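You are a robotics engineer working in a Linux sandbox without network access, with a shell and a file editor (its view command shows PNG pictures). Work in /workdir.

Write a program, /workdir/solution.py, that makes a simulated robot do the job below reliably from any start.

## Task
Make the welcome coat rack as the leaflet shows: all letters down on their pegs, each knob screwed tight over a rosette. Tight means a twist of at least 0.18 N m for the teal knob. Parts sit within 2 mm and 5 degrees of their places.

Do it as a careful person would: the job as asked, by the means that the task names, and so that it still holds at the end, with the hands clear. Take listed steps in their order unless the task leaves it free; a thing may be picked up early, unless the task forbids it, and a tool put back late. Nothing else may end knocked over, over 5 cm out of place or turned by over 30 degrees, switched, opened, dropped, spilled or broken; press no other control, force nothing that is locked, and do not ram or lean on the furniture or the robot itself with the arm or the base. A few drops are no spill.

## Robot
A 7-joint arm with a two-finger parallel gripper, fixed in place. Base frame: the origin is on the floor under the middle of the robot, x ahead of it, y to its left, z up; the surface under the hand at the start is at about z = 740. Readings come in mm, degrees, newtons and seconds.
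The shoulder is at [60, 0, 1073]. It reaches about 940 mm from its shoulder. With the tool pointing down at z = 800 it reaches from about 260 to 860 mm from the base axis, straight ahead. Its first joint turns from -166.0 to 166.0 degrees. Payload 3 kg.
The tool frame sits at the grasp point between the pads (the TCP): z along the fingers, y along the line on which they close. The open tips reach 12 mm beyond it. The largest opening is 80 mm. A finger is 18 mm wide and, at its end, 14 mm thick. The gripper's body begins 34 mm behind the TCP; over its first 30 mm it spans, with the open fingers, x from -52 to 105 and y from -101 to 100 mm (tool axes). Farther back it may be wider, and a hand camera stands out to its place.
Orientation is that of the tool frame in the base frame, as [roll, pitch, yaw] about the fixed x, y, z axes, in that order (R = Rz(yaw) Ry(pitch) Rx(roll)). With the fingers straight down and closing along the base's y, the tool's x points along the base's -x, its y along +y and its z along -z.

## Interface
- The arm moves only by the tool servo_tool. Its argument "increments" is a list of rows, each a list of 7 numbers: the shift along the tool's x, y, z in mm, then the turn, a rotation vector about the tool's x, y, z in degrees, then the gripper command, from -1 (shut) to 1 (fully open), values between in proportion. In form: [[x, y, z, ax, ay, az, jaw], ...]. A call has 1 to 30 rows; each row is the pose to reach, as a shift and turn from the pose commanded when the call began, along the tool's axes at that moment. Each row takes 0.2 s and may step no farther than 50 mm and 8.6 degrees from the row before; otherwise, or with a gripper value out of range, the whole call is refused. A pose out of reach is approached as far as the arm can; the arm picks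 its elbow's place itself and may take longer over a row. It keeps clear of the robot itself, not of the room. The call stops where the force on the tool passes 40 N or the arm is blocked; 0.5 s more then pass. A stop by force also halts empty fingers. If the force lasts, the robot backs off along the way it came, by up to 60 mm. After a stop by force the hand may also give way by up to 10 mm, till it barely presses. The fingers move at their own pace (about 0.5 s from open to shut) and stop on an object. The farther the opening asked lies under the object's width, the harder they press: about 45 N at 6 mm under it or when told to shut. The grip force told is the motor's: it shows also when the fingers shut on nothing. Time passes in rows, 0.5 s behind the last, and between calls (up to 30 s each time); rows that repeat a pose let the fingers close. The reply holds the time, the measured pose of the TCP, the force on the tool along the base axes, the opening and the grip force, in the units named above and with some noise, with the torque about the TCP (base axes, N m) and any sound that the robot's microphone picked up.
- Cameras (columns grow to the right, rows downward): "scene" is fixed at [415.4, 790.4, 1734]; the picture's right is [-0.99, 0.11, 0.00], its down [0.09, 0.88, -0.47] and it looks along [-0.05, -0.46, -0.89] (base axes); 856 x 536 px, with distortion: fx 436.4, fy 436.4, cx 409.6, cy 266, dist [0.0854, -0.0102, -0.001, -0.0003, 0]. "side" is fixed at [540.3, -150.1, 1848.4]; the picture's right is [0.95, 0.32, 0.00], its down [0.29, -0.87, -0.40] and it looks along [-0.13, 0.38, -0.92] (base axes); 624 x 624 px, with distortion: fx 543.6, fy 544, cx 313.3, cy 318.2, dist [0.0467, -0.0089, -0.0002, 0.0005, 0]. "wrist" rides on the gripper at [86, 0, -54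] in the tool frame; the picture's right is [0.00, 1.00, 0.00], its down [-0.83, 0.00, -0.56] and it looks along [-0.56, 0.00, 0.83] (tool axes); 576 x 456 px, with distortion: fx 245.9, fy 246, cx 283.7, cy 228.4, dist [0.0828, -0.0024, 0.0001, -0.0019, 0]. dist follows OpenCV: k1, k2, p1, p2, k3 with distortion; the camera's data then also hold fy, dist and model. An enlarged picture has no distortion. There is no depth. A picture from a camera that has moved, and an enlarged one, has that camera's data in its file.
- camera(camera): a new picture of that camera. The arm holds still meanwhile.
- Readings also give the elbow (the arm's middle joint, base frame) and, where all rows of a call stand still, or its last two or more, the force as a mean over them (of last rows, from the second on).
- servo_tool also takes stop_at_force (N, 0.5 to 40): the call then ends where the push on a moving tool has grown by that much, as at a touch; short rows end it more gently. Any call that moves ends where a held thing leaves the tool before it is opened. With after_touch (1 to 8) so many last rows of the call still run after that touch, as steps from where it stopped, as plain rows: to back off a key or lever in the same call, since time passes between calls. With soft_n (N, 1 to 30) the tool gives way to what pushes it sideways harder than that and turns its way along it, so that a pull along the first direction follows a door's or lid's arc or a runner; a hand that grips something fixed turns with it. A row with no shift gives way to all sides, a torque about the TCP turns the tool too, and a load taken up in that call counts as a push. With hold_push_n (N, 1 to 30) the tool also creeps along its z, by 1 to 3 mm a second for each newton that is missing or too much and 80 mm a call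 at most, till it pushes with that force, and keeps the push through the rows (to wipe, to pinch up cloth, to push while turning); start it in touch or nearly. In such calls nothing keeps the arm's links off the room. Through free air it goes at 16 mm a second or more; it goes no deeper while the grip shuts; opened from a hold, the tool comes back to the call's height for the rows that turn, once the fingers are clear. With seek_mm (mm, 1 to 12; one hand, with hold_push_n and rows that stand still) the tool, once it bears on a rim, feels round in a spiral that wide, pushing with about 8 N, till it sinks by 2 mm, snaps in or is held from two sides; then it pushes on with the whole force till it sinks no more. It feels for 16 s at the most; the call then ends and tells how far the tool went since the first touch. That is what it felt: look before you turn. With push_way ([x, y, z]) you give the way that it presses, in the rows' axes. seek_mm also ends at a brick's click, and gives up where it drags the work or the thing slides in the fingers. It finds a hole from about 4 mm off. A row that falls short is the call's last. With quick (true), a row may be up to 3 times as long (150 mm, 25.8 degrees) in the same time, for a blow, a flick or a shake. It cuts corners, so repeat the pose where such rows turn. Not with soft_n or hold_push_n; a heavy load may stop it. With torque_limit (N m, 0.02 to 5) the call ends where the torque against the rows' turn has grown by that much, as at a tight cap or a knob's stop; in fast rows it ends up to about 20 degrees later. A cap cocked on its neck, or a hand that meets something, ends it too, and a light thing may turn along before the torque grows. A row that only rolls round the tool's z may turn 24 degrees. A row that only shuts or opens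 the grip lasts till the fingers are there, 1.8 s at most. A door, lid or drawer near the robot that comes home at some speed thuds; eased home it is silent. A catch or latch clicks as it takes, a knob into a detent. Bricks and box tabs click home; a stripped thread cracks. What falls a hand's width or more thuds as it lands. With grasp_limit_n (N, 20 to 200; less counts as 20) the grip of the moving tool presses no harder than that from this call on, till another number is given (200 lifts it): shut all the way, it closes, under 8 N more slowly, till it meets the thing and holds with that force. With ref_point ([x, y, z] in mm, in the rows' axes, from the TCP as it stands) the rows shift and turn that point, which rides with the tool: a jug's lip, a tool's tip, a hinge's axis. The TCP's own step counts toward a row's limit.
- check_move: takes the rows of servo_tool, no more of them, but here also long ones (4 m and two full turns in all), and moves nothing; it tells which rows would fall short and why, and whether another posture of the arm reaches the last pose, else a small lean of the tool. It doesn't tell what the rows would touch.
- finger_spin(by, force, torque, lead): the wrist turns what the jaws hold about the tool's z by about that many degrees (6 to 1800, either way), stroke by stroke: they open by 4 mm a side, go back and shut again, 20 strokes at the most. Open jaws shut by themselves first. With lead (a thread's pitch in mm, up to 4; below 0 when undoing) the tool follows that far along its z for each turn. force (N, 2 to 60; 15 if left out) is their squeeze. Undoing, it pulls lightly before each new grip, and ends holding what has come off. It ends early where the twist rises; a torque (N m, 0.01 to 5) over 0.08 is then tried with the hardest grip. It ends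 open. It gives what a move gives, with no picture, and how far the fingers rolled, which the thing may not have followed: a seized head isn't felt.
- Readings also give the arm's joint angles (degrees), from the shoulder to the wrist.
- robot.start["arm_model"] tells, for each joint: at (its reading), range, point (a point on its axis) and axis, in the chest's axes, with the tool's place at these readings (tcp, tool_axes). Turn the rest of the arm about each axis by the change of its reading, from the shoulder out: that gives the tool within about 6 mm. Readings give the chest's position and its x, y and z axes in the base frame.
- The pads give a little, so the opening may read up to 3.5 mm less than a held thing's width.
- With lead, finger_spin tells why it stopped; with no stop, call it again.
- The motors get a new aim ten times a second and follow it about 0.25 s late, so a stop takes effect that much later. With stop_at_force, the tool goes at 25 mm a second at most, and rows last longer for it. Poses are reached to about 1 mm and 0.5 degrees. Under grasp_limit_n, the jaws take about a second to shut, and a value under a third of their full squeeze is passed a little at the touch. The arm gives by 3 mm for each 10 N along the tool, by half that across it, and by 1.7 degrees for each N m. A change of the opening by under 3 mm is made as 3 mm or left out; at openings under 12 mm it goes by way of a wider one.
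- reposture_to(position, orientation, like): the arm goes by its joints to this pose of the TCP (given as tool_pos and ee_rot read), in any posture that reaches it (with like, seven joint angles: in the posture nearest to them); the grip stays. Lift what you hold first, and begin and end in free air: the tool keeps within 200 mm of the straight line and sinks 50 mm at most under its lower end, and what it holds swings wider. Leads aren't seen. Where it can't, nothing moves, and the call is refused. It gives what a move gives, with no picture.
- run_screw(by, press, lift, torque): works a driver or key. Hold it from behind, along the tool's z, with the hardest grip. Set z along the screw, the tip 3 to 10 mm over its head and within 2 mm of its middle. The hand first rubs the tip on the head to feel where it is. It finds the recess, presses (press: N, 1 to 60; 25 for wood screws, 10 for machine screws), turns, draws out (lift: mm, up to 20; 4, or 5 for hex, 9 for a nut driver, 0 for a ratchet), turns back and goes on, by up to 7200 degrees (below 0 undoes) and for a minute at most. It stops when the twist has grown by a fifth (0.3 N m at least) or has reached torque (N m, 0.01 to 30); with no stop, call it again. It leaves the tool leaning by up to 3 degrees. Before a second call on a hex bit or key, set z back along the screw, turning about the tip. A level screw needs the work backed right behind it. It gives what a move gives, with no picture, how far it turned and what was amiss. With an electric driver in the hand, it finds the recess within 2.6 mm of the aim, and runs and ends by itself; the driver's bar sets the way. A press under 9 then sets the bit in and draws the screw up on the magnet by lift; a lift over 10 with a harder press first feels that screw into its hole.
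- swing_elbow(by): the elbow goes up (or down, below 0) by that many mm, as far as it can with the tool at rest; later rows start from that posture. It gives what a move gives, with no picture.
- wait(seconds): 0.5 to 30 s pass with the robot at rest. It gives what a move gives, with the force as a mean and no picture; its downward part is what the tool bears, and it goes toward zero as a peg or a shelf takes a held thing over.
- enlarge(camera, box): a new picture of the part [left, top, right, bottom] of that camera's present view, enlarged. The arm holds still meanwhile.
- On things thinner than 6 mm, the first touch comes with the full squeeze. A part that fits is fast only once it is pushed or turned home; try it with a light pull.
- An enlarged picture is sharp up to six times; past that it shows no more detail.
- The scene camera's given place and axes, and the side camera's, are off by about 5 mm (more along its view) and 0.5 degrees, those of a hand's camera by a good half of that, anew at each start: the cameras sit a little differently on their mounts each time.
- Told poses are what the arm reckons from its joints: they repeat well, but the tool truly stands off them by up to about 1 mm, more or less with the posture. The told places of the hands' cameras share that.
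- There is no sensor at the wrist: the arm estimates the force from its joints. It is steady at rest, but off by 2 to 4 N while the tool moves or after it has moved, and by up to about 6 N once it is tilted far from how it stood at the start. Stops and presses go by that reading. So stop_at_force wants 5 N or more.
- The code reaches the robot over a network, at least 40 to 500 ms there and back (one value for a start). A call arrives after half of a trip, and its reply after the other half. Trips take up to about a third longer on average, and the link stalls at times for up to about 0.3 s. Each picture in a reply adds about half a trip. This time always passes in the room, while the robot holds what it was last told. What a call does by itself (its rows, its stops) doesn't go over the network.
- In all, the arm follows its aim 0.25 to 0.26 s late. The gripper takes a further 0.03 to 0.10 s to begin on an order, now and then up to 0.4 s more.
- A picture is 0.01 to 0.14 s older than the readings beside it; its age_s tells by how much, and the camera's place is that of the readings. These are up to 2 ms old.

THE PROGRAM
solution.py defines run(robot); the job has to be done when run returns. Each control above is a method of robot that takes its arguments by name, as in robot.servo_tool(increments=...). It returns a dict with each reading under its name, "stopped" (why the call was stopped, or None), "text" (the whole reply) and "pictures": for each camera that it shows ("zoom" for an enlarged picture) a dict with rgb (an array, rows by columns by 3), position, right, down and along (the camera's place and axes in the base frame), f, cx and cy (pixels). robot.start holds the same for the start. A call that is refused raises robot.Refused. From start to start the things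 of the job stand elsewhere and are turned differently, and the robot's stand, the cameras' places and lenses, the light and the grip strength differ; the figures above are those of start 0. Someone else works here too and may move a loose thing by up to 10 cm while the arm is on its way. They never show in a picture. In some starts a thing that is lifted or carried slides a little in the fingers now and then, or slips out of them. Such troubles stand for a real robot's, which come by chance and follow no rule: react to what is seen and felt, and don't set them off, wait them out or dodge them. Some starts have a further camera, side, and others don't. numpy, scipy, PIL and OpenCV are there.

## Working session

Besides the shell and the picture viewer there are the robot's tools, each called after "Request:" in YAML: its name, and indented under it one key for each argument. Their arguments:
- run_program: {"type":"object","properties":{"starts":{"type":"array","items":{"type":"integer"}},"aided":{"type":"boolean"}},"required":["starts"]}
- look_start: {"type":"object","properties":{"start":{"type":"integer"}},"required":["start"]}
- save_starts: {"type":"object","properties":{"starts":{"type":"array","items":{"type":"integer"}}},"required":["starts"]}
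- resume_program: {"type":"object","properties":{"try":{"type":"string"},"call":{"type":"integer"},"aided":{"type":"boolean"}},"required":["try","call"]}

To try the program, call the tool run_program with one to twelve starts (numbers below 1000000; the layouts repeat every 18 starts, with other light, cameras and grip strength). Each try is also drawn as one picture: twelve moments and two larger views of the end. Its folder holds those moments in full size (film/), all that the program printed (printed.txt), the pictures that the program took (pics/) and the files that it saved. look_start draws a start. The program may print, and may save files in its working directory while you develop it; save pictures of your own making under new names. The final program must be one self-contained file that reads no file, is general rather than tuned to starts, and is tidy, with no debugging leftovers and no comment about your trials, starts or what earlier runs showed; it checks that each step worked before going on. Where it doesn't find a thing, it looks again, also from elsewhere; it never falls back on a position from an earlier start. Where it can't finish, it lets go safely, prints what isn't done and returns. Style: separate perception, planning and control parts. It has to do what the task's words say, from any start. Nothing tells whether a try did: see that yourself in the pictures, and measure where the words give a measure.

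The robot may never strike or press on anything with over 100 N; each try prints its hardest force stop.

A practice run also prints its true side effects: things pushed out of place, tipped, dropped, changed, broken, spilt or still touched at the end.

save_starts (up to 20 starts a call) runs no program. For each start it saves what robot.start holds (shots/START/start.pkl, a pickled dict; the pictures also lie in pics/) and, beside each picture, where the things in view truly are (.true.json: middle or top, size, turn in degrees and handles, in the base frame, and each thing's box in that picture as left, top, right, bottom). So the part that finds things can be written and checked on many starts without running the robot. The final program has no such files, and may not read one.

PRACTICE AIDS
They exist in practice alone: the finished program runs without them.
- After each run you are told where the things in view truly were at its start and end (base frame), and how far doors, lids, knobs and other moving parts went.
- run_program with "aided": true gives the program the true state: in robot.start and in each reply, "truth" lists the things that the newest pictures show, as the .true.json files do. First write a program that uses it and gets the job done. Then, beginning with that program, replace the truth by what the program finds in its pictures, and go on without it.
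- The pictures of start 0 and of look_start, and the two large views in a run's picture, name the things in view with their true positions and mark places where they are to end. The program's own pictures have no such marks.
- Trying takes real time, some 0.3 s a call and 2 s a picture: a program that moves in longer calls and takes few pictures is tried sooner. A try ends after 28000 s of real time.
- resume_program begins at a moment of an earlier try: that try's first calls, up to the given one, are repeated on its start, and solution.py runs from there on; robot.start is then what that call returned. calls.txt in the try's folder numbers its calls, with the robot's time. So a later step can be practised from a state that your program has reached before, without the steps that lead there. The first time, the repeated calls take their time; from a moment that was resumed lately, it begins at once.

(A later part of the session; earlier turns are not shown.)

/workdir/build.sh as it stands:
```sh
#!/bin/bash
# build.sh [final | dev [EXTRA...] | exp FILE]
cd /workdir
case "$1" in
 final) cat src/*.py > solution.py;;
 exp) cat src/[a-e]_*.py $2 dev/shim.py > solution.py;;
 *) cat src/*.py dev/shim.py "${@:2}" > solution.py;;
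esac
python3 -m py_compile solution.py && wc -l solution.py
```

```bash
cd /workdir; cat src/f_job.py; cat dev/shim.py dev/seq.sh dev/lg.sh dev/ed.py
```

```text
# ======================================================================================
# The job
# ======================================================================================

SURVEY_HEIGHT = 1045.0
PARK_HEIGHT = 900.0

# Places in the plank's frame from which the hand camera looks at the table: a round, and a second one.
TABLE_VIEWPOINTS = [[(-300, -120), (-300, 70), (-20, 50), (240, 50), (240, -120)],
                    [(300, -40), (120, -150), (-160, -150), (-380, -30), (-200, 150)]]
# The same for the plank, as x, y, z, yaw and pitch of the hand.
PLANK_VIEWPOINTS = [(0, -20, 178, -90, 10), (0, -45, 88, -90, 28), (-110, -20, 98, 0, 0), (110, -20, 98, 180, 0)]


class Pilot:
    """Takes the hand about the bench, clear of all that is known to stand there."""

    def __init__(self, arm, bench):
        self.arm, self.bench = arm, bench

    def travel(self, pose):
        if self.arm.wound_up or self.arm.pose[2, 3] > SURVEY_HEIGHT - 20:
            self.park(to_stance(pose)[3])
        self.follow_route(pose)

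    def park(self, roll):
        """Brings the hand over the hub at that roll, with the elbow straight up."""
        def over_hub(angle):
            return to_pose(np.r_[self.bench.hub[:2], PARK_HEIGHT, np.clip(angle, 75, 375), 0, 0])

        try:
            if self.arm.pose[2, 3] < SURVEY_HEIGHT - 20:
                self.follow_route(over_hub(self.arm.stance[3]))
        except Shortfall:
            self.arm.hoist(SURVEY_HEIGHT)
        self.arm.swing_to(over_hub(roll))

    def follow_route(self, pose):
        arm = self.arm
        opening, pace = (arm.gap + 2, 22.0) if arm.load else (arm.opening, 40.0)
        arm.move_through(plan_route(self.bench, arm.stance, pose, opening, arm.load), pace)


class Scout:
    """Looks at the work place and keeps the bench up to date."""

    def __init__(self, pilot):
        self.pilot, self.arm, self.bench = pilot, pilot.arm, pilot.bench

    def look_down(self, point):
        """A view from high over a point, or from as near to it as the arm gets."""
        outward = heading(point - SHOULDER)
        pose = hand_pose([*point[:2], SURVEY_HEIGHT], outward + 180)
        while spare_reach(pose) < 25:
            far = level_distance(pose, make_pose(SHOULDER)) > 2 * NEAREST_REACH
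            pose = shifted(pose, turn([0, 0, outward]) @ [-10 if far else 10, 0, 0])
        self.arm.swing_to(pose)
        view = self.arm.look()
        if self.arm.load:
            view.screens.append(self.arm.load.solid.at(self.arm.pose).grown(3))
        return view

    def locate_plank(self):
        """Finds the plank, and returns the view that shows it."""
        start = self.arm.pose[:3, 3]
        for bearing in (0, 30, -30):
            if bearing or self.bench.plank is None:
                aside = SHOULDER + 380 * turn([0, 0, heading(start - SHOULDER) + bearing])[:, 0]
                rough = find_plank([self.look_down(aside), self.arm.look("scene")], start, 1700, SHOULDER)
            else:
                rough = self.bench.plank
            if rough is None:
                continue
            view = self.look_down(apply(rough, [-20, -130, 0]))
            rough = find_plank([view], rough[:3, 3], 900, SHOULDER)
            if rough is not None and self.refit_plank(view, rough, 5.0):
                return view
        raise Setback("the plank can't be found")

    def refit_plank(self, view, guess, doubt, screens=()):
        """Fits the plank about doubt mm from the guess; tells whether it is there."""
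        spread = np.array([doubt, doubt, 1.5, 0.2, 0.2, doubt / 5])
        rack = Rack([seat for seat in self.bench.seats if seat.filled])
        fit = fit_shape([view], rack, guess, spread, screens=screens)
        if fit.support > LEAST_SUPPORT:
            self.bench.plank = fit.pose
        return fit.support > LEAST_SUPPORT

    def plank_views(self):
        for x, y, z, yaw, pitch in PLANK_VIEWPOINTS:
            self.arm.move(self.bench.plank @ hand_pose([x, y, z], yaw, pitch))
            yield self.arm.look()

    def calibrate(self):
        """Finds how the camera sits on the hand, from how the plank looks from several sides."""
        self.locate_plank()
        views = list(self.plank_views())
        fits = [fit_shape([view], PLANK, self.bench.plank, np.array([3, 3, 2, 0.3, 0.3, 0.6])) for view in views]
        if min(fit.support for fit in fits) < LEAST_SUPPORT:
            raise Setback("the plank is not where it was")
        correction, self.bench.plank = mount_correction(views, fits)
        self.arm.mount = nudged(self.arm.mount, correction)

    def survey(self, lead=None):
        """Finds the plank, the table, the leaflet and the parts that are still to be fitted. lead is a
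        point near which a part may have fallen."""
        bench, views = self.bench, [self.locate_plank()]
        for viewpoints in TABLE_VIEWPOINTS:
            views += [self.look_down(apply(bench.plank, [x, y, 0])) for x, y in viewpoints]
            bench.table = bench.table or find_table(views, bench.plank)
            bench.leaflet = find_leaflet(views, bench.plank)
            if bench.leaflet is None:
                continue
            bench.loose = []
            bench.loose = find_parts(views, bench.table, bench.fixtures(), self.missing_kinds())
            if not self.arm.load:
                self.find_strays(views, lead)
            if not self.missing_kinds():
                return
        if bench.leaflet is None:
            raise Setback("the leaflet can't be found")

    def missing_kinds(self):
        wanted = collections.Counter(seat.kind for seat in self.bench.seats if not seat.filled)
        known = collections.Counter(part.kind for part in [*self.bench.loose, self.arm.load] if part)
        return list((wanted - known).elements())

    def find_strays(self, views, lead):
        """Looks from close by at the parts that may be leaning, and for those that are missing: where
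        the views show their colour, and at the lead."""
        bench = self.bench
        for part in bench.crowded_parts():
            self.examine(part)
        for kind in self.missing_kinds():
            known = [LEAFLET.at(bench.leaflet), *bench.seated_solids(), *bench.loose_solids()]
            places = stray_places(views, bench.table, kind, known)
            for point in places[:1] + ([] if lead is None else [lead]) + places[1:2]:
                part = Part(kind, make_pose(point))
                if self.examine(part):
                    bench.loose.append(part)
                    break

    def examine(self, part):
        """Finds from several sides how a part truly lies; tells whether it is anywhere near."""
        bench, views = self.bench, []
        self.arm.opening = 80.0
        for pose in viewpoints(bench, part.middle, self.arm.stance[3]):
            self.pilot.travel(pose)
            views.append(self.arm.look())
        fit = fit_stray(views, part.kind, part.middle, bench.fixtures() + bench.loose_solids(but=part))
        if found := fit.support > LEAST_SUPPORT and fit.edge_count > 150:
            part.pose = fit.pose
        return found

    def sight(self, part, doubt=3.0):
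        """Finds a loose part exactly, from close by; tells whether it lies as was thought."""
        screens = self.bench.fixtures() + self.bench.loose_solids(but=part)
        fit = fit_lying(self.arm.look(), part.kind, part.pose, doubt, screens)
        if fit.support > SURE_SUPPORT:
            part.pose = nearest_twin(part.kind, fit.pose, part.pose)
        return fit.support > SURE_SUPPORT

    def sight_load(self, view):
        """Finds how the load sits in the fingers."""
        load, tool = self.arm.load, self.arm.pose
        fit = fit_held(view, load, tool)
        if fit.support <= LEAST_SUPPORT:
            raise Setback(f"the {load.kind} has slipped in the fingers")
        load.pose = invert(tool) @ fit.pose

    def align(self):
        """Finds both the load and the plank under it in one picture."""
        view = self.arm.look()
        self.sight_load(view)
        if not self.refit_plank(view, self.bench.plank, 2.0, [self.arm.load.solid.at(self.arm.pose).grown(2)]):
            raise Setback("the plank is not where it was")

    def is_seated(self, seat, goal, view):
        """Whether the view shows the seat's part at its goal, a pose in the plank's frame."""
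        place, screens = self.bench.plank @ goal, self.bench.seated_solids(beside=seat)
        fit = fit_shape([view], SHAPES[seat.kind], place, np.array([1, 1, 1.5, 0.5, 0.5, 0.5]), screens=screens)
        miss = step_between(place, fit.pose)
        return fit.support > LEAST_SUPPORT and np.linalg.norm(miss[:3]) < 2 and np.abs(miss[3:]).max() < 5


TOUCH = 10.0
TIGHT_TWISTS = (0.26, 0.26, 0.26, 0.26, 0.26, 0.21)


class Job:
    """Fills the seats one after the other."""

    def __init__(self, robot):
        self.arm, self.bench = Arm(robot), Bench()
        self.pilot = Pilot(self.arm, self.bench)
        self.scout = Scout(self.pilot)
        self.grip = None
        self.taken_from = None
        self.trouble_spot = None

    def assemble(self):
        self.prepare()
        for seat in self.bench.seats:
            self.fill(seat)

    def prepare(self):
        for tries_left in (2, 1, 0):
            try:
                self.arm.rise(SURVEY_HEIGHT - self.arm.pose[2, 3])
                self.scout.calibrate()
                self.scout.survey()
                return
            except Setback:
                if not tries_left:
                    raise

    def fill(self, seat):
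        planner, setback, idle_rounds = Planner(self.bench, seat), None, 0
        for _ in range(14):
            idle_rounds += 1
            try:
                if setback:
                    self.recover(planner)
                    setback = None
                transfer = self.approach(planner)
                idle_rounds = 0
                self.carry_out(transfer)
            except Setback as trouble:
                setback = trouble
            planner.note_try()
            if seat.filled:
                return
            if idle_rounds == 4:
                break
        raise setback or Setback(f"the {seat.kind} stays out of reach")

    def recover(self, planner):
        """Backs off, lays down what is still in the hand, and looks at everything anew."""
        self.back_off()
        with contextlib.suppress(Setback):
            self.put_back(planner)
        self.back_off()
        self.pilot.park(180)
        self.scout.survey(self.trouble_spot)
        self.put_back(planner)

    def back_off(self):
        """Goes up out of the work; fingers that have no proper hold open first."""
        arm = self.arm
        if arm.load and not self.grip.fits(arm.gap):
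            arm.load = None
        if arm.pose[2, 3] < PARK_HEIGHT - 50:
            self.trouble_spot = arm.pose[:3, 3]
        if not arm.load and self.grip and arm.opening < self.grip.opening:
            self.let_go()
        if arm.pose[2, 3] < self.bench.plank[2, 3] + LOOK_HEIGHT:
            with contextlib.suppress(Shortfall):
                arm.rise(LOOK_HEIGHT)

    def put_back(self, planner):
        if not self.arm.load:
            return
        transfer = planner.put_down(Part(self.arm.load.kind, self.taken_from), [(0.0, self.grip)])
        if transfer is None:
            raise Setback("there is no free spot on the table")
        self.lay_down(transfer)

    def approach(self, planner):
        """Brings the open hand over the next part to move, and returns the transfer for it."""
        bench, examined = self.bench, None
        for _ in range(5):
            transfer = planner.plan(self.arm.stance[3])
            if transfer is None:
                raise Setback(f"no {planner.seat.kind} is within reach")
            part, planned = transfer.part, transfer.pick_pose
            self.arm.opening = transfer.grip.opening
            self.pilot.travel(backed_off(planned, LOOK_HEIGHT))
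            if part is examined or self.scout.sight(part):
                cost = awkwardness(bench.obstacles(but=part), transfer.pick_pose, transfer.grip.opening, -0.7)
                if cost < math.inf and np.abs(step_between(planned, transfer.pick_pose)).max() < 10:
                    return transfer
            elif self.scout.examine(part):
                examined = part
            else:
                raise Setback(f"the {part.kind} is not where it was")
        raise Setback(f"the {planner.seat.kind} can't be made out")

    def carry_out(self, transfer):
        self.grip = transfer.grip
        if transfer.grip.hooks:
            self.draw_nearer(transfer)
            return
        self.reach_down(transfer.pick_pose)
        self.take(transfer.part)
        if transfer.seat:
            self.seat_load(transfer.seat, invert(self.bench.plank) @ transfer.goal)
        else:
            self.lift()
            self.lay_down(transfer)

    def reach_down(self, pose):
        self.arm.move(backed_off(pose, 30), 12.0)
        self.arm.feel_toward(pose, 4.0, TOUCH)
        if self.arm.height_over(pose) > 2:
            raise Setback("the fingers met something on their way down")

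    def draw_nearer(self, transfer):
        """Presses a fingertip's corner lightly into a hollow of the part, and drags it along."""
        arm, part, hook = self.arm, transfer.part, transfer.pick_pose
        self.reach_down(shifted(hook, 6 * UP))
        arm.settle(shifted(hook, 6 * UP))
        arm.feel_toward(shifted(hook, -7 * UP), 1.2, 0.6 * TOUCH)
        start, stroke = shifted(arm.pose, -1.5 * UP), transfer.goal[:3, 3] - part.pose[:3, 3]
        arm.follow([shifted(start, share * stroke) for share in np.linspace(0, 1, 20)], stop_at_force=2 * TOUCH)
        part.pose = shifted(part.pose, (arm.pose - start)[:3, 3] * [1, 1, 0])
        arm.rise(LOOK_HEIGHT)
        self.scout.sight(part, 6.0)

    def take(self, part):
        arm = self.arm
        arm.set_opening(0)
        self.check_grip(part.kind)
        self.bench.loose.remove(part)
        self.taken_from = part.pose
        arm.load = Part(part.kind, invert(arm.pose) @ part.pose)

    def lift(self):
        arm = self.arm
        arm.move(plan_lift(self.bench, arm.pose, arm.gap + 2, arm.load), 12.0)
        self.check_grip(arm.load.kind)

    def check_grip(self, kind):
        if not self.grip.fits(self.arm.gap):
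            raise Setback(f"the fingers have no proper hold of the {kind}")

    def let_go(self):
        self.arm.set_opening(self.grip.opening)
        self.arm.load = None

    def lay_down(self, transfer):
        arm, kind = self.arm, self.arm.load.kind
        self.pilot.travel(shifted(transfer.goal @ self.grip.pose, LOOK_HEIGHT * UP))
        self.check_grip(kind)
        with contextlib.suppress(Setback):
            self.scout.sight_load(arm.look())
        target = transfer.goal @ invert(arm.load.pose)
        arm.move(shifted(target, LOOK_HEIGHT * UP), 12.0)
        arm.feel_toward(shifted(target, 4 * UP), 4.0, TOUCH)
        if arm.height_over(target) < 6:
            arm.feel_toward(shifted(target, -2 * UP), 1.2, TOUCH)
        if arm.height_over(target) > 12:
            raise Setback(f"the {kind} met something on its way down")
        self.bench.loose.append(Part(kind, transfer.goal))
        self.let_go()
        arm.rise(LOOK_HEIGHT)

    def seat_load(self, seat, goal):
        """Puts the load on its pins; goal is its pose there, in the plank's frame."""
        arm = self.arm
        on_thread = seat.kind == "knob" and level_distance(self.taken_from, self.bench.seat_pose(seat)) < 2.5
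        if not on_thread:
            self.lift()
            self.thread_on(seat, goal)
        if seat.kind == "knob":
            self.screw_tight(seat)
        self.let_go()
        arm.rise(LOOK_HEIGHT)
        view = arm.look()
        self.scout.refit_plank(view, self.bench.plank, 2.0, [SHAPES[seat.kind].solid.at(self.bench.plank @ goal)])
        seat.filled = self.scout.is_seated(seat, goal, view)
        if not seat.filled:
            raise Setback(f"the {seat.kind} is not down in its place")

    def thread_on(self, seat, goal):
        """Lowers the load over its pins as far as it goes without turning."""
        arm, bench = self.arm, self.bench
        tips = (STUD if seat.kind in ROUND_KINDS else PEG)[-1][1] - seat.place[2]
        rest = THREAD_LENGTH if seat.kind == "knob" else 0.0
        hover = tips + (20 if seat.kind in ROUND_KINDS else 16)
        for _ in range(3):
            self.pilot.travel(shifted(bench.plank @ goal @ invert(arm.load.pose), hover * UP))
            self.check_grip(seat.kind)
            self.scout.align()
            target = bench.plank @ goal @ invert(arm.load.pose)
            if awkwardness(bench.obstacles(), shifted(target, (rest + 1) * UP), self.grip.opening, -2) == math.inf:
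                raise Setback(f"the {seat.kind} has slipped in the fingers")
            arm.settle(shifted(target, (tips + 2.5) * UP))
            arm.feel_toward(shifted(target, (rest - 6) * UP), 1.2, TOUCH)
            if rest + 1.2 < arm.height_over(target) < tips + 1.5:
                arm.seek_hole()
            self.check_grip(seat.kind)
            if -3 < arm.height_over(target) - rest < 1.5:
                return
            arm.rise(hover - arm.height_over(target))
        raise Setback(f"the {seat.kind} does not go on")

    def screw_tight(self, seat):
        arm = self.arm
        for twist in TIGHT_TWISTS:
            if arm.spin(720, twist) and arm.spin(90, twist):
                return
            centre = (self.bench.seat_pose(seat) @ self.grip.pose)[:3, 3]
            arm.settle(hand_pose(centre + THREAD_LENGTH / 3 * UP, heading(arm.pose[:3, 0])))
        raise Setback("the knob does not get tight")

    def withdraw(self):
        """Lets go of what the hand still holds, at a safe place, and takes the hand clear."""
        arm = self.arm
        if self.bench.leaflet is None:
            return
        with contextlib.suppress(Setback):
            self.back_off()
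            self.put_back(Planner(self.bench, None))
        with contextlib.suppress(Setback):
            if arm.load:
                arm.feel_toward(shifted(arm.pose, (TABLE_HEIGHT - arm.pose[2, 3]) * UP), 4.0, TOUCH)
                self.let_go()
                arm.rise(LOOK_HEIGHT)
            self.pilot.park(180)


def run(robot):
    job = Job(robot)
    try:
        job.assemble()
    except (Setback, ArithmeticError, ValueError) as trouble:
        print(f"Stopped: {trouble}.")
    job.withdraw()
    missing = [seat.kind for seat in job.bench.seats if not seat.filled]
    print("Not fitted: " + ", ".join(missing) if missing else "The coat rack is finished.")


# ---- development shim
import pickle as _pk, time as _tm
_log = open('log.txt', 'w', buffering=1)
def log(*a): print(*a, file=_log)
np.set_printoptions(precision=2, suppress=True, linewidth=200)
class _Spy:
    def __init__(s, robot): s._r = robot; s.start = robot.start; s.Refused = robot.Refused; s.n = 0; s.last = robot.start; s.truth = robot.start.get('truth')
    def __getattr__(s, name):
        def call(**kw):
            s.n += 1
            try: r = getattr(s._r, name)(**kw)
            except s.Refused as e: log('REFUSED', name, e); print('refused', name); s.n -= 1; raise
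            if name in ('camera', 'enlarge'):
                d = dict(r); d['reading'] = {k: v for k, v in s.last.items() if k != 'pictures'}; d['load'] = _state.get('arm') and _state['arm'].load and (_state['arm'].load.kind, _state['arm'].load.pose); d['bench'] = _state.get('job') and _bench(); d['mount'] = _state.get('arm') and _state['arm'].mount
                _pk.dump(d, open(f'v{s.n:04d}.pkl', 'wb')); log(f'#{s.n} picture {kw}'); s.truth = r.get('truth')
            elif name == 'check_move': log(f'#{s.n} check', r['text'])
            else:
                s.last = r; o = {k: v for k, v in kw.items() if k not in ('increments', 'position', 'orientation', 'like')}
                extra = [x for x in r['text'].split('\n') if not any(x.startswith(k) for k in ('time', 'tool_pos', 'ee_rot', 'ft_force', 'moment', 'finger_gap', 'grip_force', 'chest', 'joints allow', 'elbow', 'joint angles', 'mean force')) and 'so far' not in x]
                log(f'#{s.n} t{r["time"]} {name[:5]} n{len(kw.get("increments", []))}', o or '', r['tool_pos'], r['ee_rot'], 'F', r['ft_force'], 'gap', r['finger_gap'], 'j', [round(x) for x in r['joint angles']], *extra)
            return r
        return call
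_state = {}
_init = Arm.__init__
def _init2(self, robot): _init(self, robot); _state['arm'] = self
Arm.__init__ = _init2
def _bench():
    b = _state['job'].bench
    return dict(plank=b.plank, table=b.table and (b.table.frame, b.table.half), leaflet=b.leaflet, filled=[s.filled for s in b.seats], loose=[(p.kind, p.pose) for p in b.loose], hint=_state.get('hint'))
if 'Job' in globals():
    _jinit = Job.__init__
    def _jinit2(self, robot): _jinit(self, robot); _state['job'] = self
    Job.__init__ = _jinit2
_fit = fit_shape
def fit_shape(view, shape, guess, spread, pivot=None, screens=(), search=True):
    f = _fit(view, shape, guess, spread, pivot, screens, search)
    if not _state.get('quiet'):
        name = [k for k, v in SHAPES.items() if v is shape] or ['plank']
        p = guess if pivot is None else pivot
        log('   fit', name[0], f'{f.support:.2f}/{f.edge_count}', step_between(p, f.pose @ invert(guess) @ p), 'at', f.pose[:3, 3])
    return f
_find = find_parts
def find_parts(*a, **k):
    _state['quiet'] = True; r = _find(*a, **k); _state['quiet'] = False
    log('   parts', [(p.kind, *np.round(p.pose[:2, 3]).astype(int).tolist()) for p in r]); return r
_fs = fit_stray
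def fit_stray(views, kind, *a):
    _state['quiet'] = True; f = _fs(views, kind, *a); _state['quiet'] = False; p = Part(kind, f.pose)
    log('   stray', kind, f'{f.support:.2f}/{f.edge_count}', p.middle, f'tilt {p.tilt:.1f} yaw {yaw_of(f.pose):.0f}'); return f
def _traced(cls, name, show=lambda *a: ''):
    inner = getattr(cls, name)
    def outer(self, *a, **k):
        log(f'>> {name}', show(*a))
        try: return inner(self, *a, **k)
        except Setback as e:
            if not getattr(e, 'seen', 0):
                e.seen = 1; log('!! SETBACK', e); print(f'#{_state["arm"].robot.n} {name}: {str(e)[:70]}')
            raise
    setattr(cls, name, outer)
def _tr(t):
    a, b = to_stance(t.pick_pose), to_stance(t.goal @ t.grip.pose)
    return f'{t.part.kind} {"seat" if t.seat else "HOOK" if t.grip.hooks else "RELOC"} cost {t.cost:.1f} from {a.round(0)} to {b.round(0)} width {t.grip.width}'
if 'Job' in globals():
    _traced(Job, 'fill', lambda s: f'{s.kind} {s.place}'); _traced(Job, 'carry_out', _tr)
    for _n in ('approach', 'recover', 'prepare', 'thread_on', 'screw_tight', 'lay_down', 'withdraw'): _traced(Job, _n)
    _traced(Pilot, 'park'); _traced(Scout, 'examine', lambda p: f'{p.kind} {p.middle}')
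_run = run
def run(robot):
    _run(_Spy(robot))
#!/bin/bash
# seq.sh RUN : the plans, strays and setbacks of a run
awk '/^#[0-9]+/{n=$1} /carry_out|SETBACK|FORCED|   stray|REFUSED|out of reach/{ if ($0 ~ /^#/) {print n, "short"} else print n, $0}' /workdir/runs/$1/log.txt | sed -e 's/>> carry_out //' -e 's/\. / /g' -e 's/\.\]/]/g' -e 's/  */ /g' -e 's/\[ /[/g' -e 's/ width.*//' -e 's/ yaw.*//' -e 's/\.[0-9][0-9]\([] ]\)/\1/g' -e 's/knob //' -e 's/cost /c/' | cut -c1-${2:-120}
#!/bin/bash
# lg.sh RUN FROM TO : log lines between two call numbers
awk -v a=$2 -v b=$3 '/^#[0-9]+/{n=substr($1,2)+0} n>=a && n<=b' /workdir/runs/$1/log.txt | grep -v ' picture ' | sed -e 's/the force on the tool changed by as much as was asked.*/TOUCH/' -e "s/{'stop_at_force': \([0-9]*\).0}/f\1/" -e 's/ servo / /' -e 's/; the commanded pose is now the measured one//' -e 's/, / /g' | cut -c1-${4:-210}
def sub(path, old, new):
    s=open(path).read(); assert s.count(old)==1,(path,old,s.count(old)); open(path,'w').write(s.replace(old,new))
def between(path, a, b, new):
    s=open(path).read(); assert s.count(a)==1,(a,s.count(a)); i=s.index(a); j=s.index(b,i+1); open(path,'w').write(s[:i]+new+s[j:])
A,B,C,D,E,F=['/workdir/src/'+n+'.py' for n in 'a_geometry b_shapes c_perception d_planning e_control f_job'.split()]
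```

```bash
cd /workdir; ./build.sh dev dev/exp/flips2.py
```

```text
2087 solution.py
```

Request:
run_program:
  starts: [4,16,11]

```text
start 4: the program ran to its end; ended at 875 s after 396 calls; force stops 0; side effects: rack knob1 is still touched; picture: runs/044_start4/film.png
truly, at the start (base frame, mm): blue plank middle [459.0, 389.0, 761.0], turned -45.0 degrees; wooden w letter middle [212.0, 437.0, 748.0], turned -30.0 degrees; wooden e letter middle [124.0, 646.0, 748.0], turned 159.0 degrees; wooden l letter middle [169.0, 518.0, 748.0], turned -153.0 degrees; wooden c letter middle [200.0, 608.0, 748.0], turned 162.0 degrees; wooden o letter middle [271.0, 781.0, 748.0], turned -49.0 degrees; wooden m letter middle [452.0, 576.0, 748.0], turned -137.0 degrees; wooden e letter middle [349.0, 670.0, 748.0], turned -35.0 degrees; gilt rosette middle [727.0, 63.0, 745.0], turned -119.0 degrees; gilt rosette middle [832.0, 216.0, 745.0], turned -33.0 degrees; gilt rosette middle [487.0, 161.0, 745.0], turned 168.0 degrees; teal knob middle [811.0, 295.0, 758.0], turned -12.0 degrees; teal knob middle [663.0, 100.0, 758.0], turned -105.0 degrees; teal knob middle [628.0, 419.0, 758.0], turned 104.0 degrees
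truly, at the end (base frame, mm): blue plank middle [459.0, 389.0, 762.0], turned -45.0 degrees; wooden w letter middle [212.0, 437.0, 748.0], turned -30.0 degrees; wooden e letter middle [124.0, 646.0, 748.0], turned 159.0 degrees; wooden l letter middle [169.0, 518.0, 748.0], turned -153.0 degrees; wooden c letter middle [200.0, 608.0, 748.0], turned 162.0 degrees; wooden o letter middle [271.0, 781.0, 748.0], turned -49.0 degrees; wooden m letter middle [452.0, 576.0, 748.0], turned -137.0 degrees; wooden e letter middle [349.0, 670.0, 748.0], turned -35.0 degrees; gilt rosette middle [727.0, 63.0, 745.0], turned -119.0 degrees; gilt rosette middle [832.0, 216.0, 745.0], turned -33.0 degrees; gilt rosette middle [487.0, 161.0, 745.0], turned 168.0 degrees; teal knob middle [811.0, 295.0, 758.0], turned -12.0 degrees; teal knob middle [653.0, 145.0, 800.0], turned 180.0 degrees; teal knob middle [329.0, 616.0, 761.0], turned 14.0 degrees
+13 #39[71] +55 #94[] +81 #175[179] +93 #268[120] +43[120] #311[121, 180] +85[121]
Not fitted: W, E, L, C, O, M, E, rosette, rosette, rosette, knob, knob, knob

start 16: the program ran to its end; ended at 766 s after 377 calls; force stops 0; side effects: rack knob2 is still touched; picture: runs/044_start16/film.png
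truly, at the start (base frame, mm): blue plank middle [470.0, 374.0, 761.0], turned -40.0 degrees; wooden w letter middle [287.0, 633.0, 748.0], turned 122.0 degrees; wooden e letter middle [193.0, 536.0, 748.0], turned 147.0 degrees; wooden l letter middle [99.0, 565.0, 748.0], turned 89.0 degrees; wooden c letter middle [231.0, 732.0, 748.0], turned -9.0 degrees; wooden o letter middle [46.0, 631.0, 748.0], turned -37.0 degrees; wooden m letter middle [285.0, 808.0, 748.0], turned -127.0 degrees; wooden e letter middle [422.0, 760.0, 748.0], turned 9.0 degrees; gilt rosette middle [677.0, -8.0, 745.0], turned -19.0 degrees; gilt rosette middle [660.0, 84.0, 745.0], turned 120.0 degrees; gilt rosette middle [808.0, 258.0, 745.0], turned -146.0 degrees; teal knob middle [456.0, 163.0, 758.0], turned 174.0 degrees; teal knob middle [775.0, 339.0, 758.0], turned 3.0 degrees; teal knob middle [767.0, 101.0, 758.0], turned 51.0 degrees
truly, at the end (base frame, mm): blue plank middle [470.0, 374.0, 762.0], turned -40.0 degrees; wooden w letter middle [279.0, 632.0, 748.0], turned 117.0 degrees; wooden e letter middle [176.0, 528.0, 748.0], turned 148.0 degrees; wooden l letter middle [99.0, 565.0, 748.0], turned 89.0 degrees; wooden c letter middle [231.0, 732.0, 748.0], turned -9.0 degrees; wooden o letter middle [46.0, 631.0, 748.0], turned -37.0 degrees; wooden m letter middle [285.0, 808.0, 748.0], turned -127.0 degrees; wooden e letter middle [422.0, 760.0, 748.0], turned 9.0 degrees; gilt rosette middle [660.0, 84.0, 745.0], turned 120.0 degrees; gilt rosette middle [808.0, 258.0, 745.0], turned -146.0 degrees; teal knob middle [456.0, 163.0, 758.0], turned 174.0 degrees; teal knob middle [775.0, 339.0, 758.0], turned 3.0 degrees; teal knob middle [164.0, 605.0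, 800.0], turned -58.0 degrees; coat rack leaflet middle [605.0, 552.0, 873.0], turned -47.0 degrees
+15 #41[72] +95 #136[] +82 #218[72] +52 #270[] +54 #324[] +53
Not fitted: W, E, L, C, O, M, E, rosette, rosette, rosette, knob, knob, knob

start 11: the program ran to its end; ended at 1014 s after 469 calls; force stops 0; side effects: rack knob1 is still touched; picture: runs/044_start11/film.png
truly, at the start (base frame, mm): blue plank middle [536.0, 85.0, 761.0], turned -89.0 degrees; wooden w letter middle [499.0, 466.0, 748.0], turned 29.0 degrees; wooden e letter middle [340.0, 417.0, 748.0], turned -3.0 degrees; wooden l letter middle [378.0, 584.0, 748.0], turned 95.0 degrees; wooden c letter middle [595.0, 524.0, 748.0], turned -20.0 degrees; wooden o letter middle [463.0, 565.0, 748.0], turned 69.0 degrees; wooden m letter middle [380.0, 146.0, 748.0], turned 35.0 degrees; wooden e letter middle [369.0, 260.0, 748.0], turned 109.0 degrees; gilt rosette middle [472.0, -226.0, 745.0], turned 80.0 degrees; gilt rosette middle [367.0, -211.0, 745.0], turned 154.0 degrees; gilt rosette middle [392.0, -16.0, 745.0], turned 128.0 degrees; teal knob middle [559.0, -250.0, 758.0], turned 136.0 degrees; teal knob middle [749.0, -240.0, 758.0], turned -52.0 degrees; teal knob middle [780.0, -107.0, 758.0], turned 55.0 degrees
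truly, at the end (base frame, mm): blue plank middle [536.0, 85.0, 762.0], turned -89.0 degrees; wooden w letter middle [500.0, 491.0, 748.0], turned 36.0 degrees; wooden e letter middle [340.0, 417.0, 748.0], turned -3.0 degrees; wooden l letter middle [378.0, 584.0, 748.0], turned 95.0 degrees; wooden c letter middle [595.0, 524.0, 748.0], turned -20.0 degrees; wooden o letter middle [463.0, 565.0, 748.0], turned 69.0 degrees; wooden m letter middle [380.0, 146.0, 748.0], turned 35.0 degrees; wooden e letter middle [369.0, 260.0, 748.0], turned 109.0 degrees; gilt rosette middle [472.0, -226.0, 745.0], turned 80.0 degrees; gilt rosette middle [367.0, -211.0, 745.0], turned 154.0 degrees; teal knob middle [395.0, -100.0, 758.0], turned -130.0 degrees; teal knob middle [416.0, 374.0, 801.0], turned 68.0 degrees; teal knob middle [780.0, -107.0, 758.0], turned 55.0 degrees; coat rack leaflet middle [763.0, 183.0, 873.0], turned -96.0 degrees
refused reposture_to
+13 #39[] +88 #127[180] +126 #253[] +31 #284[180] +109 #393[] +75
Not fitted: W, E, L, C, O, M, E, rosette, rosette, rosette, knob, knob, knob
```

```bash
cd /workdir; dev/seq.sh 044_start4 140; echo; dev/seq.sh 044_start16 140; echo; dev/seq.sh 044_start11 140
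```

```text
#30 seat c0.1 from [663 100 767 186 -0 0] to [431 361 800 181 0 0]
#39 FORCED DROP [614 135 808]
#66 stray 0.71/463 [654 200 755] tilt 71.2
#70 RELOC c6.4 from [655 193 761 84 49 -8] to [660 160 767 118 -19 -10]
#85 seat c0.3 from [662 159 767 118 0 0] to [431 362 800 181 0 0]
#94 FORCED DROP [652 117 805]
#122 stray 0.80/377 [657 147 757] tilt 179.6
#125 RELOC c10.8 from [657 144 757 70 47 -18] to [674 197 763 257 27 -6]
#149 stray 0.76/417 [672 183 755] tilt 72.0
#151 RELOC c7.9 from [672 190 761 258 -34 11] to [639 167 766 261 36 -6]
#166 seat c0.6 from [628 419 767 219 -0 0] to [432 361 801 181 -0 0]
#175 FORCED DROP [732 331 802]
#199 stray 0.80/377 [733 295 758] tilt 179.2
#203 RELOC c12.4 from [733 292 758 71 43 -16] to [730 350 764 255 31 -9]
#227 stray 0.84/461 [734 336 755] tilt 72.4
#229 RELOC c7.4 from [734 340 762 254 1 -6] to [739 279 762 224 2 -2]
#243 RELOC c9.8 from [737 282 761 399 -20 10] to [730 256 765 65 46 -21]
#259 seat c0.8 from [732 259 767 115 0 0] to [431 361 799 181 0 0]
#268 FORCED DROP [281 609 808]
#295 stray 0.77/313 [328 616 760] tilt 120.2
#302 seat c0.9 from [639 170 767 329 -0 0] to [431 361 800 181 -0 0]
#311 FORCED DROP [667 191 807]
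#336 stray 0.81/310 [328 616.5 760] tilt 120.7
#346 stray 0.84/376 [656 220 757] tilt 179.8
#350 RELOC c13.6 from [658 218 758 295 29 14] to [658 145 762 225 -33 32]
#375 stray 0.80/447 [662 158 755] tilt 72.0
#377 RELOC c8.7 from [660 153 761 217 22 -14] to [654 147 766 213 -26 39]
#392 seat c0.2 from [653 145 767 193 0 0] to [432 362 800 181 0 0]

#31 seat c0.5 from [767 100 769 147 -0 0] to [446 344 801 178 -0 0]
#41 FORCED DROP [355 638 800]
#66 stray W 0.89/591 [279 631 749] tilt 0.2
#78 stray 0.78/417 [308.9 678 756] tilt 71.8
#81 RELOC c11.2 from [308 681 765 143 -13 12] to [327 697 770 307 0 0]
#108 stray 0.81/462 [327 690 756] tilt 71.5
#110 RELOC c17.7 from [326 696 763 393 -17 13] to [168 619 767 288 -49 -16]
#125 seat c0.6 from [173 619 769 288 0 -0] to [446 343 801 178 -0 0]
#136 FORCED DROP [696 172 808]
#164 stray 0.80/375 [674 203 758] tilt 179.6
#166 RELOC c14.9 from [676 201 759 291 30 11] to [709 208 764 66 42 -19]
#192 stray 0.82/444 [708 194 756] tilt 71.8
#194 RELOC c18.3 from [710 203 763 73 -16 17] to [553 103 770 85 51 -4]
#209 seat c0.6 from [551 107 769 125 0 0] to [446 343 801 178 -0 0]
#218 FORCED DROP [749.8 158 810]
#243 stray 0.75/448 [674 208 756] tilt 71.7
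#246 RELOC c11.9 from [676 199 763 272 36 -7] to [684 171 771 278 -36 -5]
#261 seat c0.6 from [686 167 769 258 0 -0] to [446 344 801 178 -0 0]
#270 FORCED DROP [260 545 804]
#298 stray 0.77/463 [167 598 756] tilt 71.6
#300 RELOC c11.6 from [165 594 763 165 -11 -18] to [174 617 767 228 -38 34]
#315 seat c0.4 from [177 613 769 209 -0 -0] to [446 344 801 178 0 0]
#324 FORCED DROP [248 549 809]
#352 stray 0.82/461 [183 607 756] tilt 72.0
#354 RELOC c8.1 from [189 608 762 292 26 2] to [162 607 767 263 -47 6]
#373 seat c0.5 from [166 605 769 264 0 -0] to [446 343 801 178 -0 0]

#30 seat c0.3 from [559 -249 769 157 -0 0] to [496 85 801 180 -0 0]
#39 FORCED DROP [496 384 799]
#67 stray 0.72/377 [492 425 758] tilt 179.5
#70 RELOC c12.0 from [495 422 758 83 49 -6] to [469 392 765 312 21 19]
#98 stray 0.81/447 [481 388 756] tilt 71.7
#100 RELOC c7.7 from [476 389 762 136 -20 -9] to [503 387 767 142 31 40]
#117 seat c0.2 from [748 -239 769 149 -0 0] to [496 85 801 180 0 0]
#127 FORCED DROP [415 51 802]
#153 stray rosette 0.74/559 [391 -16 745] tilt 0.2
#162 stray 0.69/378 [431 18 759] tilt 179.7
#165 RELOC c11.6 from [433 18 760 179 0 20] to [404 70 761 155 9 18]
#180 RELOC c23.6 from [402 67 759 75 44 -12] to [683 -114 764 290 30 11]
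#207 stray 0.74/439 [684 -127 756] tilt 72.2
#210 RELOC c6.8 from [683 -124 763 285 6 -11] to [682 -159 764 279 3 0]
#225 RELOC c10.4 from [686 -156 762 99 -25 -4] to [695 -95 767 93 47 3]
#231 REFUSED reposture_to it found no way there; nothing moved
#244 seat c0.5 from [498 387 769 119 0 0] to [496 85 801 180 0 0]
#253 FORCED DROP [412 -97 806]
#273 seat c0.9 from [694 -92 769 238 -0 0] to [496 85 801 190 -0 0]
#284 FORCED DROP [453 357.1 807]
#310 stray 0.69/376 [423.6 -115 758] tilt 179.6
#313 RELOC c28.8 from [420 -118 759 230 21 -18] to [405 -71 764 89 50 -1]
#341 stray 0.75/471 [399 -84 756] tilt 71.6
#343 RELOC c11.8 from [401 -78 762 264 -36 -4] to [396 -104 768 296 32 16]
#367 stray 0.78/418 [438 367 756] tilt 71.5
#369 RELOC c6.5 from [443 364 762 259 22 7] to [426 385 767 251 -48 17]
#384 seat c0.4 from [428 380 769 231 0 -0] to [496 85 801 180 0 0]
#393 FORCED DROP [476 402 806]
#421 stray 0.73/376 [466 436 759] tilt 179.7
#423 RELOC c13.5 from [469 437 760 347 6 27] to [410 383 764 191 -10 49]
#447 stray 0.76/420 [419 392 756] tilt 72.6
#449 RELOC c14.3 from [416 387 762 188 9 -20] to [419 378 767 185 -5 51]
#464 seat c0.1 from [416 374 769 175 -0 -0] to [495 85 801 180 0 0]
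```

```bash
cd /workdir; ./build.sh final; awk 'length>120{print FILENAME": "FNR}' src/*.py; python3 -m pyflakes solution.py 2>&1 | head; cd dev; cat t_plan.py; time python3 t_plan.py 0 1 2 3 4 5 6 7 8 9 10 11 12 13 14 15 16 17 2>&1 | cut -c1-220
```

```text
1982 solution.py
python3.13: No module named pyflakes
from lib import *
mo=pickle.load(open('mount.pkl','rb')); fu=pickle.load(open('furn.pkl','rb'))
def bench_of(s):
    m,pl=mo[s]; tf,half,leaf=fu[s]
    return Bench(pl,table=Table(tf,half),leaflet=leaf,loose=[Part(k,level_pose(c[0],c[1],740,y)) for k,c,y in things(s) if k!='plank'])
def simulate(b,routes=False):
    roll=180; line=[]; st=to_stance(hand_pose(apply(b.plank,[0,-100,200]),heading(b.plank[:3,0])-90)); worst=99
    for seat in b.seats:
        P=Planner(b,seat)
        for k in range(5):
            t=P.plan(st[3])
            if t is None: line.append(f'!!{seat.kind}'); seat.filled=True; break
            pk=to_stance(t.pick_pose); en=to_stance(t.goal@t.grip.pose)
            if routes:
                for a,g,load in ((st,shifted(t.pick_pose,LOOK_HEIGHT*UP),None),(pk+[0,0,42,0,0,0],shifted(t.goal@t.grip.pose,(42 if not t.seat else 30 if t.part.kind!='rosette' else 40)*UP),Part(t.part.kind,invert(t.grip.pose)))):
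                    if load and t.grip.hooks: continue
                    if load: b.loose.remove(t.part)
                    r=plan_route(b,a,g,t.grip.opening,load); hand=Cluster(hand_solids(t.grip.opening)+HAND_FITTINGS+([load.solid] if load else [])); ob=b.obstacles()
                    c=min(clearance(ob,hand,p) for u,v in zip([a]+r,r) for p in glide(u,v,10)); worst=min(worst,c)
                    if c<4: line.append(f'[route {c:.0f} n{len(r)}]')
                    if load: b.loose.append(t.part)
            st=en+[0,0,42,0,0,0]
            if t.seat: 
                b.loose.remove(t.part); seat.filled=True; line.append(f'{seat.kind[0]}{t.cost:.0f}'); break
            line.append(f'<{t.part.kind[0]}{"HOOK"*t.grip.hooks} p{-pk[5]:.0f} r{pk[3]:.0f}>{en[3]:.0f} R{np.linalg.norm(pk[:2]):.0f}>{np.linalg.norm(en[:2]):.0f} d{level_distance(t.part.pose,t.goal):.0f} c{t.cost:.0f}>'); t.part.pose=t.goal
    return line,worst
if __name__=='__main__':
  for s in map(int,sys.argv[1:]):
    t0=time.time(); line,w=simulate(bench_of(s),True); print(s,'%.0fs'%(time.time()-t0),' '.join(line),'worst %.0f'%w)
0 19s W3 E2 L7 C4 O2 <M p18 r143>144 R852>763 d90 c6> M3 E6 r3 r2 r2 k0 <k p17 r141>137 R875>796 d90 c5> k0 <k p17 r320>318 R882>800 d90 c5> k1 worst 9
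1 17s W4 E2 L5 C3 O5 M3 <EHOOK p33 r324>321 R896>855 d60 c17> <E p9 r294>291 R827>744 d90 c8> E3 r3 r2 r3 k0 k0 k1 worst 9
2 20s W2 E3 <LHOOK p20 r331>329 R847>793 d60 c11> <L p20 r205>206 R836>782 d60 c5> L2 C3 O4 <M p12 r192>191 R831>741 d90 c5> M3 E3 r3 r2 r5 k0 k0 k0 worst 7
3 22s <W p21 r198>226 R847>770 d90 c9> W2 E2 L3 C5 O6 <M p-10 r147>181 R436>421 d35 c6> M6 E3 r2 r2 <r p21 r162>162 R897>807 d90 c6> r2 k0 k1 <k p7 r252>255 R842>791 d60 c4> k0 worst 9
4 18s W5 E2 L4 C3 <O p12 r236>239 R826>778 d60 c5> O2 M3 E3 r2 r3 <r p12 r176>176 R859>799 d60 c3> r2 k0 k0 <k p10 r327>326 R862>802 d60 c3> k1 worst 14
5 21s W3 E3 L6 C3 <O p26 r329>303 R854>751 d125 c10> O2 <M p12 r185>182 R824>743 d90 c4> M2 E3 r4 r5 r5 k0 k0 k2 worst 6
6 22s W6 E3 L3 <C p20 r335>335 R834>775 d60 c5> C2 <OHOOK p23 r344>343 R843>784 d60 c10> <O p11 r203>202 R805>770 d35 c4> O2 M3 E3 r3 r2 r3 k0 k1 k2 worst 11
7 15s W3 E2 L3 C3 <O p27 r334>305 R864>776 d90 c10> O3 M6 E3 r3 r2 r3 k0 k0 k4 worst 6
8 20s W3 E3 <L p7 r127>127 R794>735 d60 c3> L3 C3 <O p12 r354>356 R838>784 d60 c9> O5 M5 <E p0 r240>181 R690>701 d0 c3> E4 r2 r2 r4 k0 k0 k1 worst 8
9 15s W2 E3 L4 <CHOOK p28 r349>348 R875>815 d60 c11> C8 O2 M5 E4 r2 r2 <r p10 r151>147 R871>795 d90 c4> r2 k0 k0 k0 worst 14
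10 19s W3 E3 L3 <C p10 r328>331 R867>790 d90 c4> C2 <O p15 r291>289 R863>810 d60 c11> O4 M8 E3 r3 r2 r6 k0 k0 k1 worst 8
11 13s W4 E3 L5 C3 O3 M7 E6 r3 r6 r7 k0 k0 <k p12 r74>73 R786>754 d35 c6> k3 worst 7
12 21s <W p22 r182>184 R906>825 d90 c9> W3 E2 L2 C3 O3 M6 [route 1 n3] <E p14 r310>306 R850>779 d90 c9> E3 r3 r2 r2 k0 k1 <k p6 r121>118 R733>687 d60 c3> k0 worst 1
13 20s <W p18 r308>276 R834>720 d125 c9> W4 E4 L5 <C p12 r302>303 R816>756 d60 c7> C2 O3 M5 E4 r2 r5 [route -0 n4] [route 3 n2] <r p9 r76>78 R842>792 d60 c9> r3 k0 k0 k2 worst -0
14 11s W3 E4 L2 C3 O3 M5 E6 r3 r2 r2 k0 k0 k0 worst 12
15 23s W4 E3 L3 <CHOOK p25 r314>311 R854>809 d60 c14> <C p21 r200>226 R857>743 d125 c10> C4 O3 <M p11 r153>154 R782>751 d35 c3> M3 E3 r2 r2 r4 k0 k0 k1 worst 9
16 28s W4 E4 L4 C3 O3 <M p11 r158>159 R835>746 d90 c6> M3 <EHOOK p28 r338>336 R892>841 d60 c17> <E p22 r301>300 R808>750 d60 c8> E3 r2 [route 4 n2] [route 4 n2] r4 r5 k1 k1 k5 worst 4
17 13s W3 E4 L3 C4 O2 M5 E4 r2 r4 <r p35 r327>236 R920>705 d220 c16> r2 k0 k0 k1 worst 6
real	5m36.027s
user	5m30.074s
sys	0m6.039s
```

```bash
cd /workdir; dev/lg.sh 044_start11 226 236 250; cat dev/t_chain4.py | head -40
```

```text
#226 t491.8 n3  [685.7 -156.3 792.4] [179.9 25.1 84.9] F [-2.0 -0.3 1.9] gap 47.7 j [43 65 -57 104 40 41 68]
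#227 t494.3 n9 f10 [686.7 -156.5 763.1] [179.9 25.1 84.9] F [-0.9 0.8 1.4] gap 47.7 j [41 68 -54 102 41 39 69]
#228 t495.8 n3  [686.7 -156.2 763.1] [-179.9 24.8 85.1] F [-1.4 2.0 0.9] gap 34.5 j [40 68 -54 102 41 39 68]
#229 t497.5 n5  [686.7 -156.2 804.6] [-179.8 24.9 85.1] F [-1.2 -0.3 -0.6] gap 34.5 j [43 65 -58 104 40 42 67]
>> lay_down 
>> park 
#230 t499.6 n6  [686.1 -156.9 900.2] [-179.8 24.8 85.1] F [-1.5 -0.4 -0.8] gap 34.5 j [48 57 -66 106 34 49 67]
#231 t503.7 n17  [456.7 84.8 899.3] [-179.8 0.1 110.9] F [-1.0 0.4 0.2] gap 34.5 j [116 26 -98 152 42 40 51]
REFUSED reposture_to it found no way there; nothing moved
#232 t505.1 n2  [457.2 84.9 900.6] [179.7 0.0 105.9] F [0.1 0.6 -0.8] gap 34.6 j [116 27 -98 152 44 40 55]
#233 t508.9 n15  [694.4 -96.0 899.7] [-179.9 -46.9 84.5] F [-0.4 -0.4 0.3] gap 34.6 j [15 46 -46 94 73 90 41]
#234 t510.9 n6  [695.7 -93.8 809.0] [-179.9 -46.9 85.0] F [-1.4 -0.8 1.3] gap 34.6 j [12 56 -41 91 78 87 36]
   fit knob 0.83/139 [0.05 0.89 0.22 0.43 1.34 0.6 ] at [696.14 -88.85 782.73]
#236 t512.4 n2  [695.4 -95.9 810.7] [178.9 -45.9 85.9] F [-1.9 0.9 0.7] gap 34.6 j [13 55 -42 92 78 86 35]
from t_chain3 import *
def pic(b,part,extra=(),S=1.3):
    im=np.full((300,320,3),255,np.uint8); T=invert(make_pose(part.middle,b.table.frame[:3,:3]))
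    def px(P): q=apply(T,P); return np.int32(np.c_[160+q[:,0]*S,150-q[:,1]*S])
    def poly(P,c,t=1): cv2.polylines(im,[cv2.convexHull(px(P))],True,c,t,cv2.LINE_AA)
    poly(apply(b.table.frame,box_corners(*(b.table.half[:,None]*[-1,1]),(0,))),(0,0,0))
    poly(PLANK.solid.at(b.plank).corners,(255,0,0)); poly(LEAFLET.at(b.leaflet).corners,(128,128,128))
    for s in b.seated_solids(): poly(s.corners,(0,0,200))
    for p in b.loose: poly(p.solid.corners,(120,120,0),2)
    cv2.arrowedLine(im,*map(tuple,px(apply(part.pose,[[0,0,0],[0,0,36]]))),(0,0,0),1)
    for P in extra: poly(P,(0,160,0))
    return im
if __name__=='__main__':
    ims=[]
    for i in map(int,sys.argv[1:]):
        b,seat,part,rng=case(i); im=pic(b,part); cv2.putText(im,f'{i} {part.tilt:.0f}',(5,20),0,.6,(0,0,0)); ims.append(cv2.copyMakeBorder(im,1,1,1,1,0))
    mont(ims,4,322,302,'/tmp/m.png')
```

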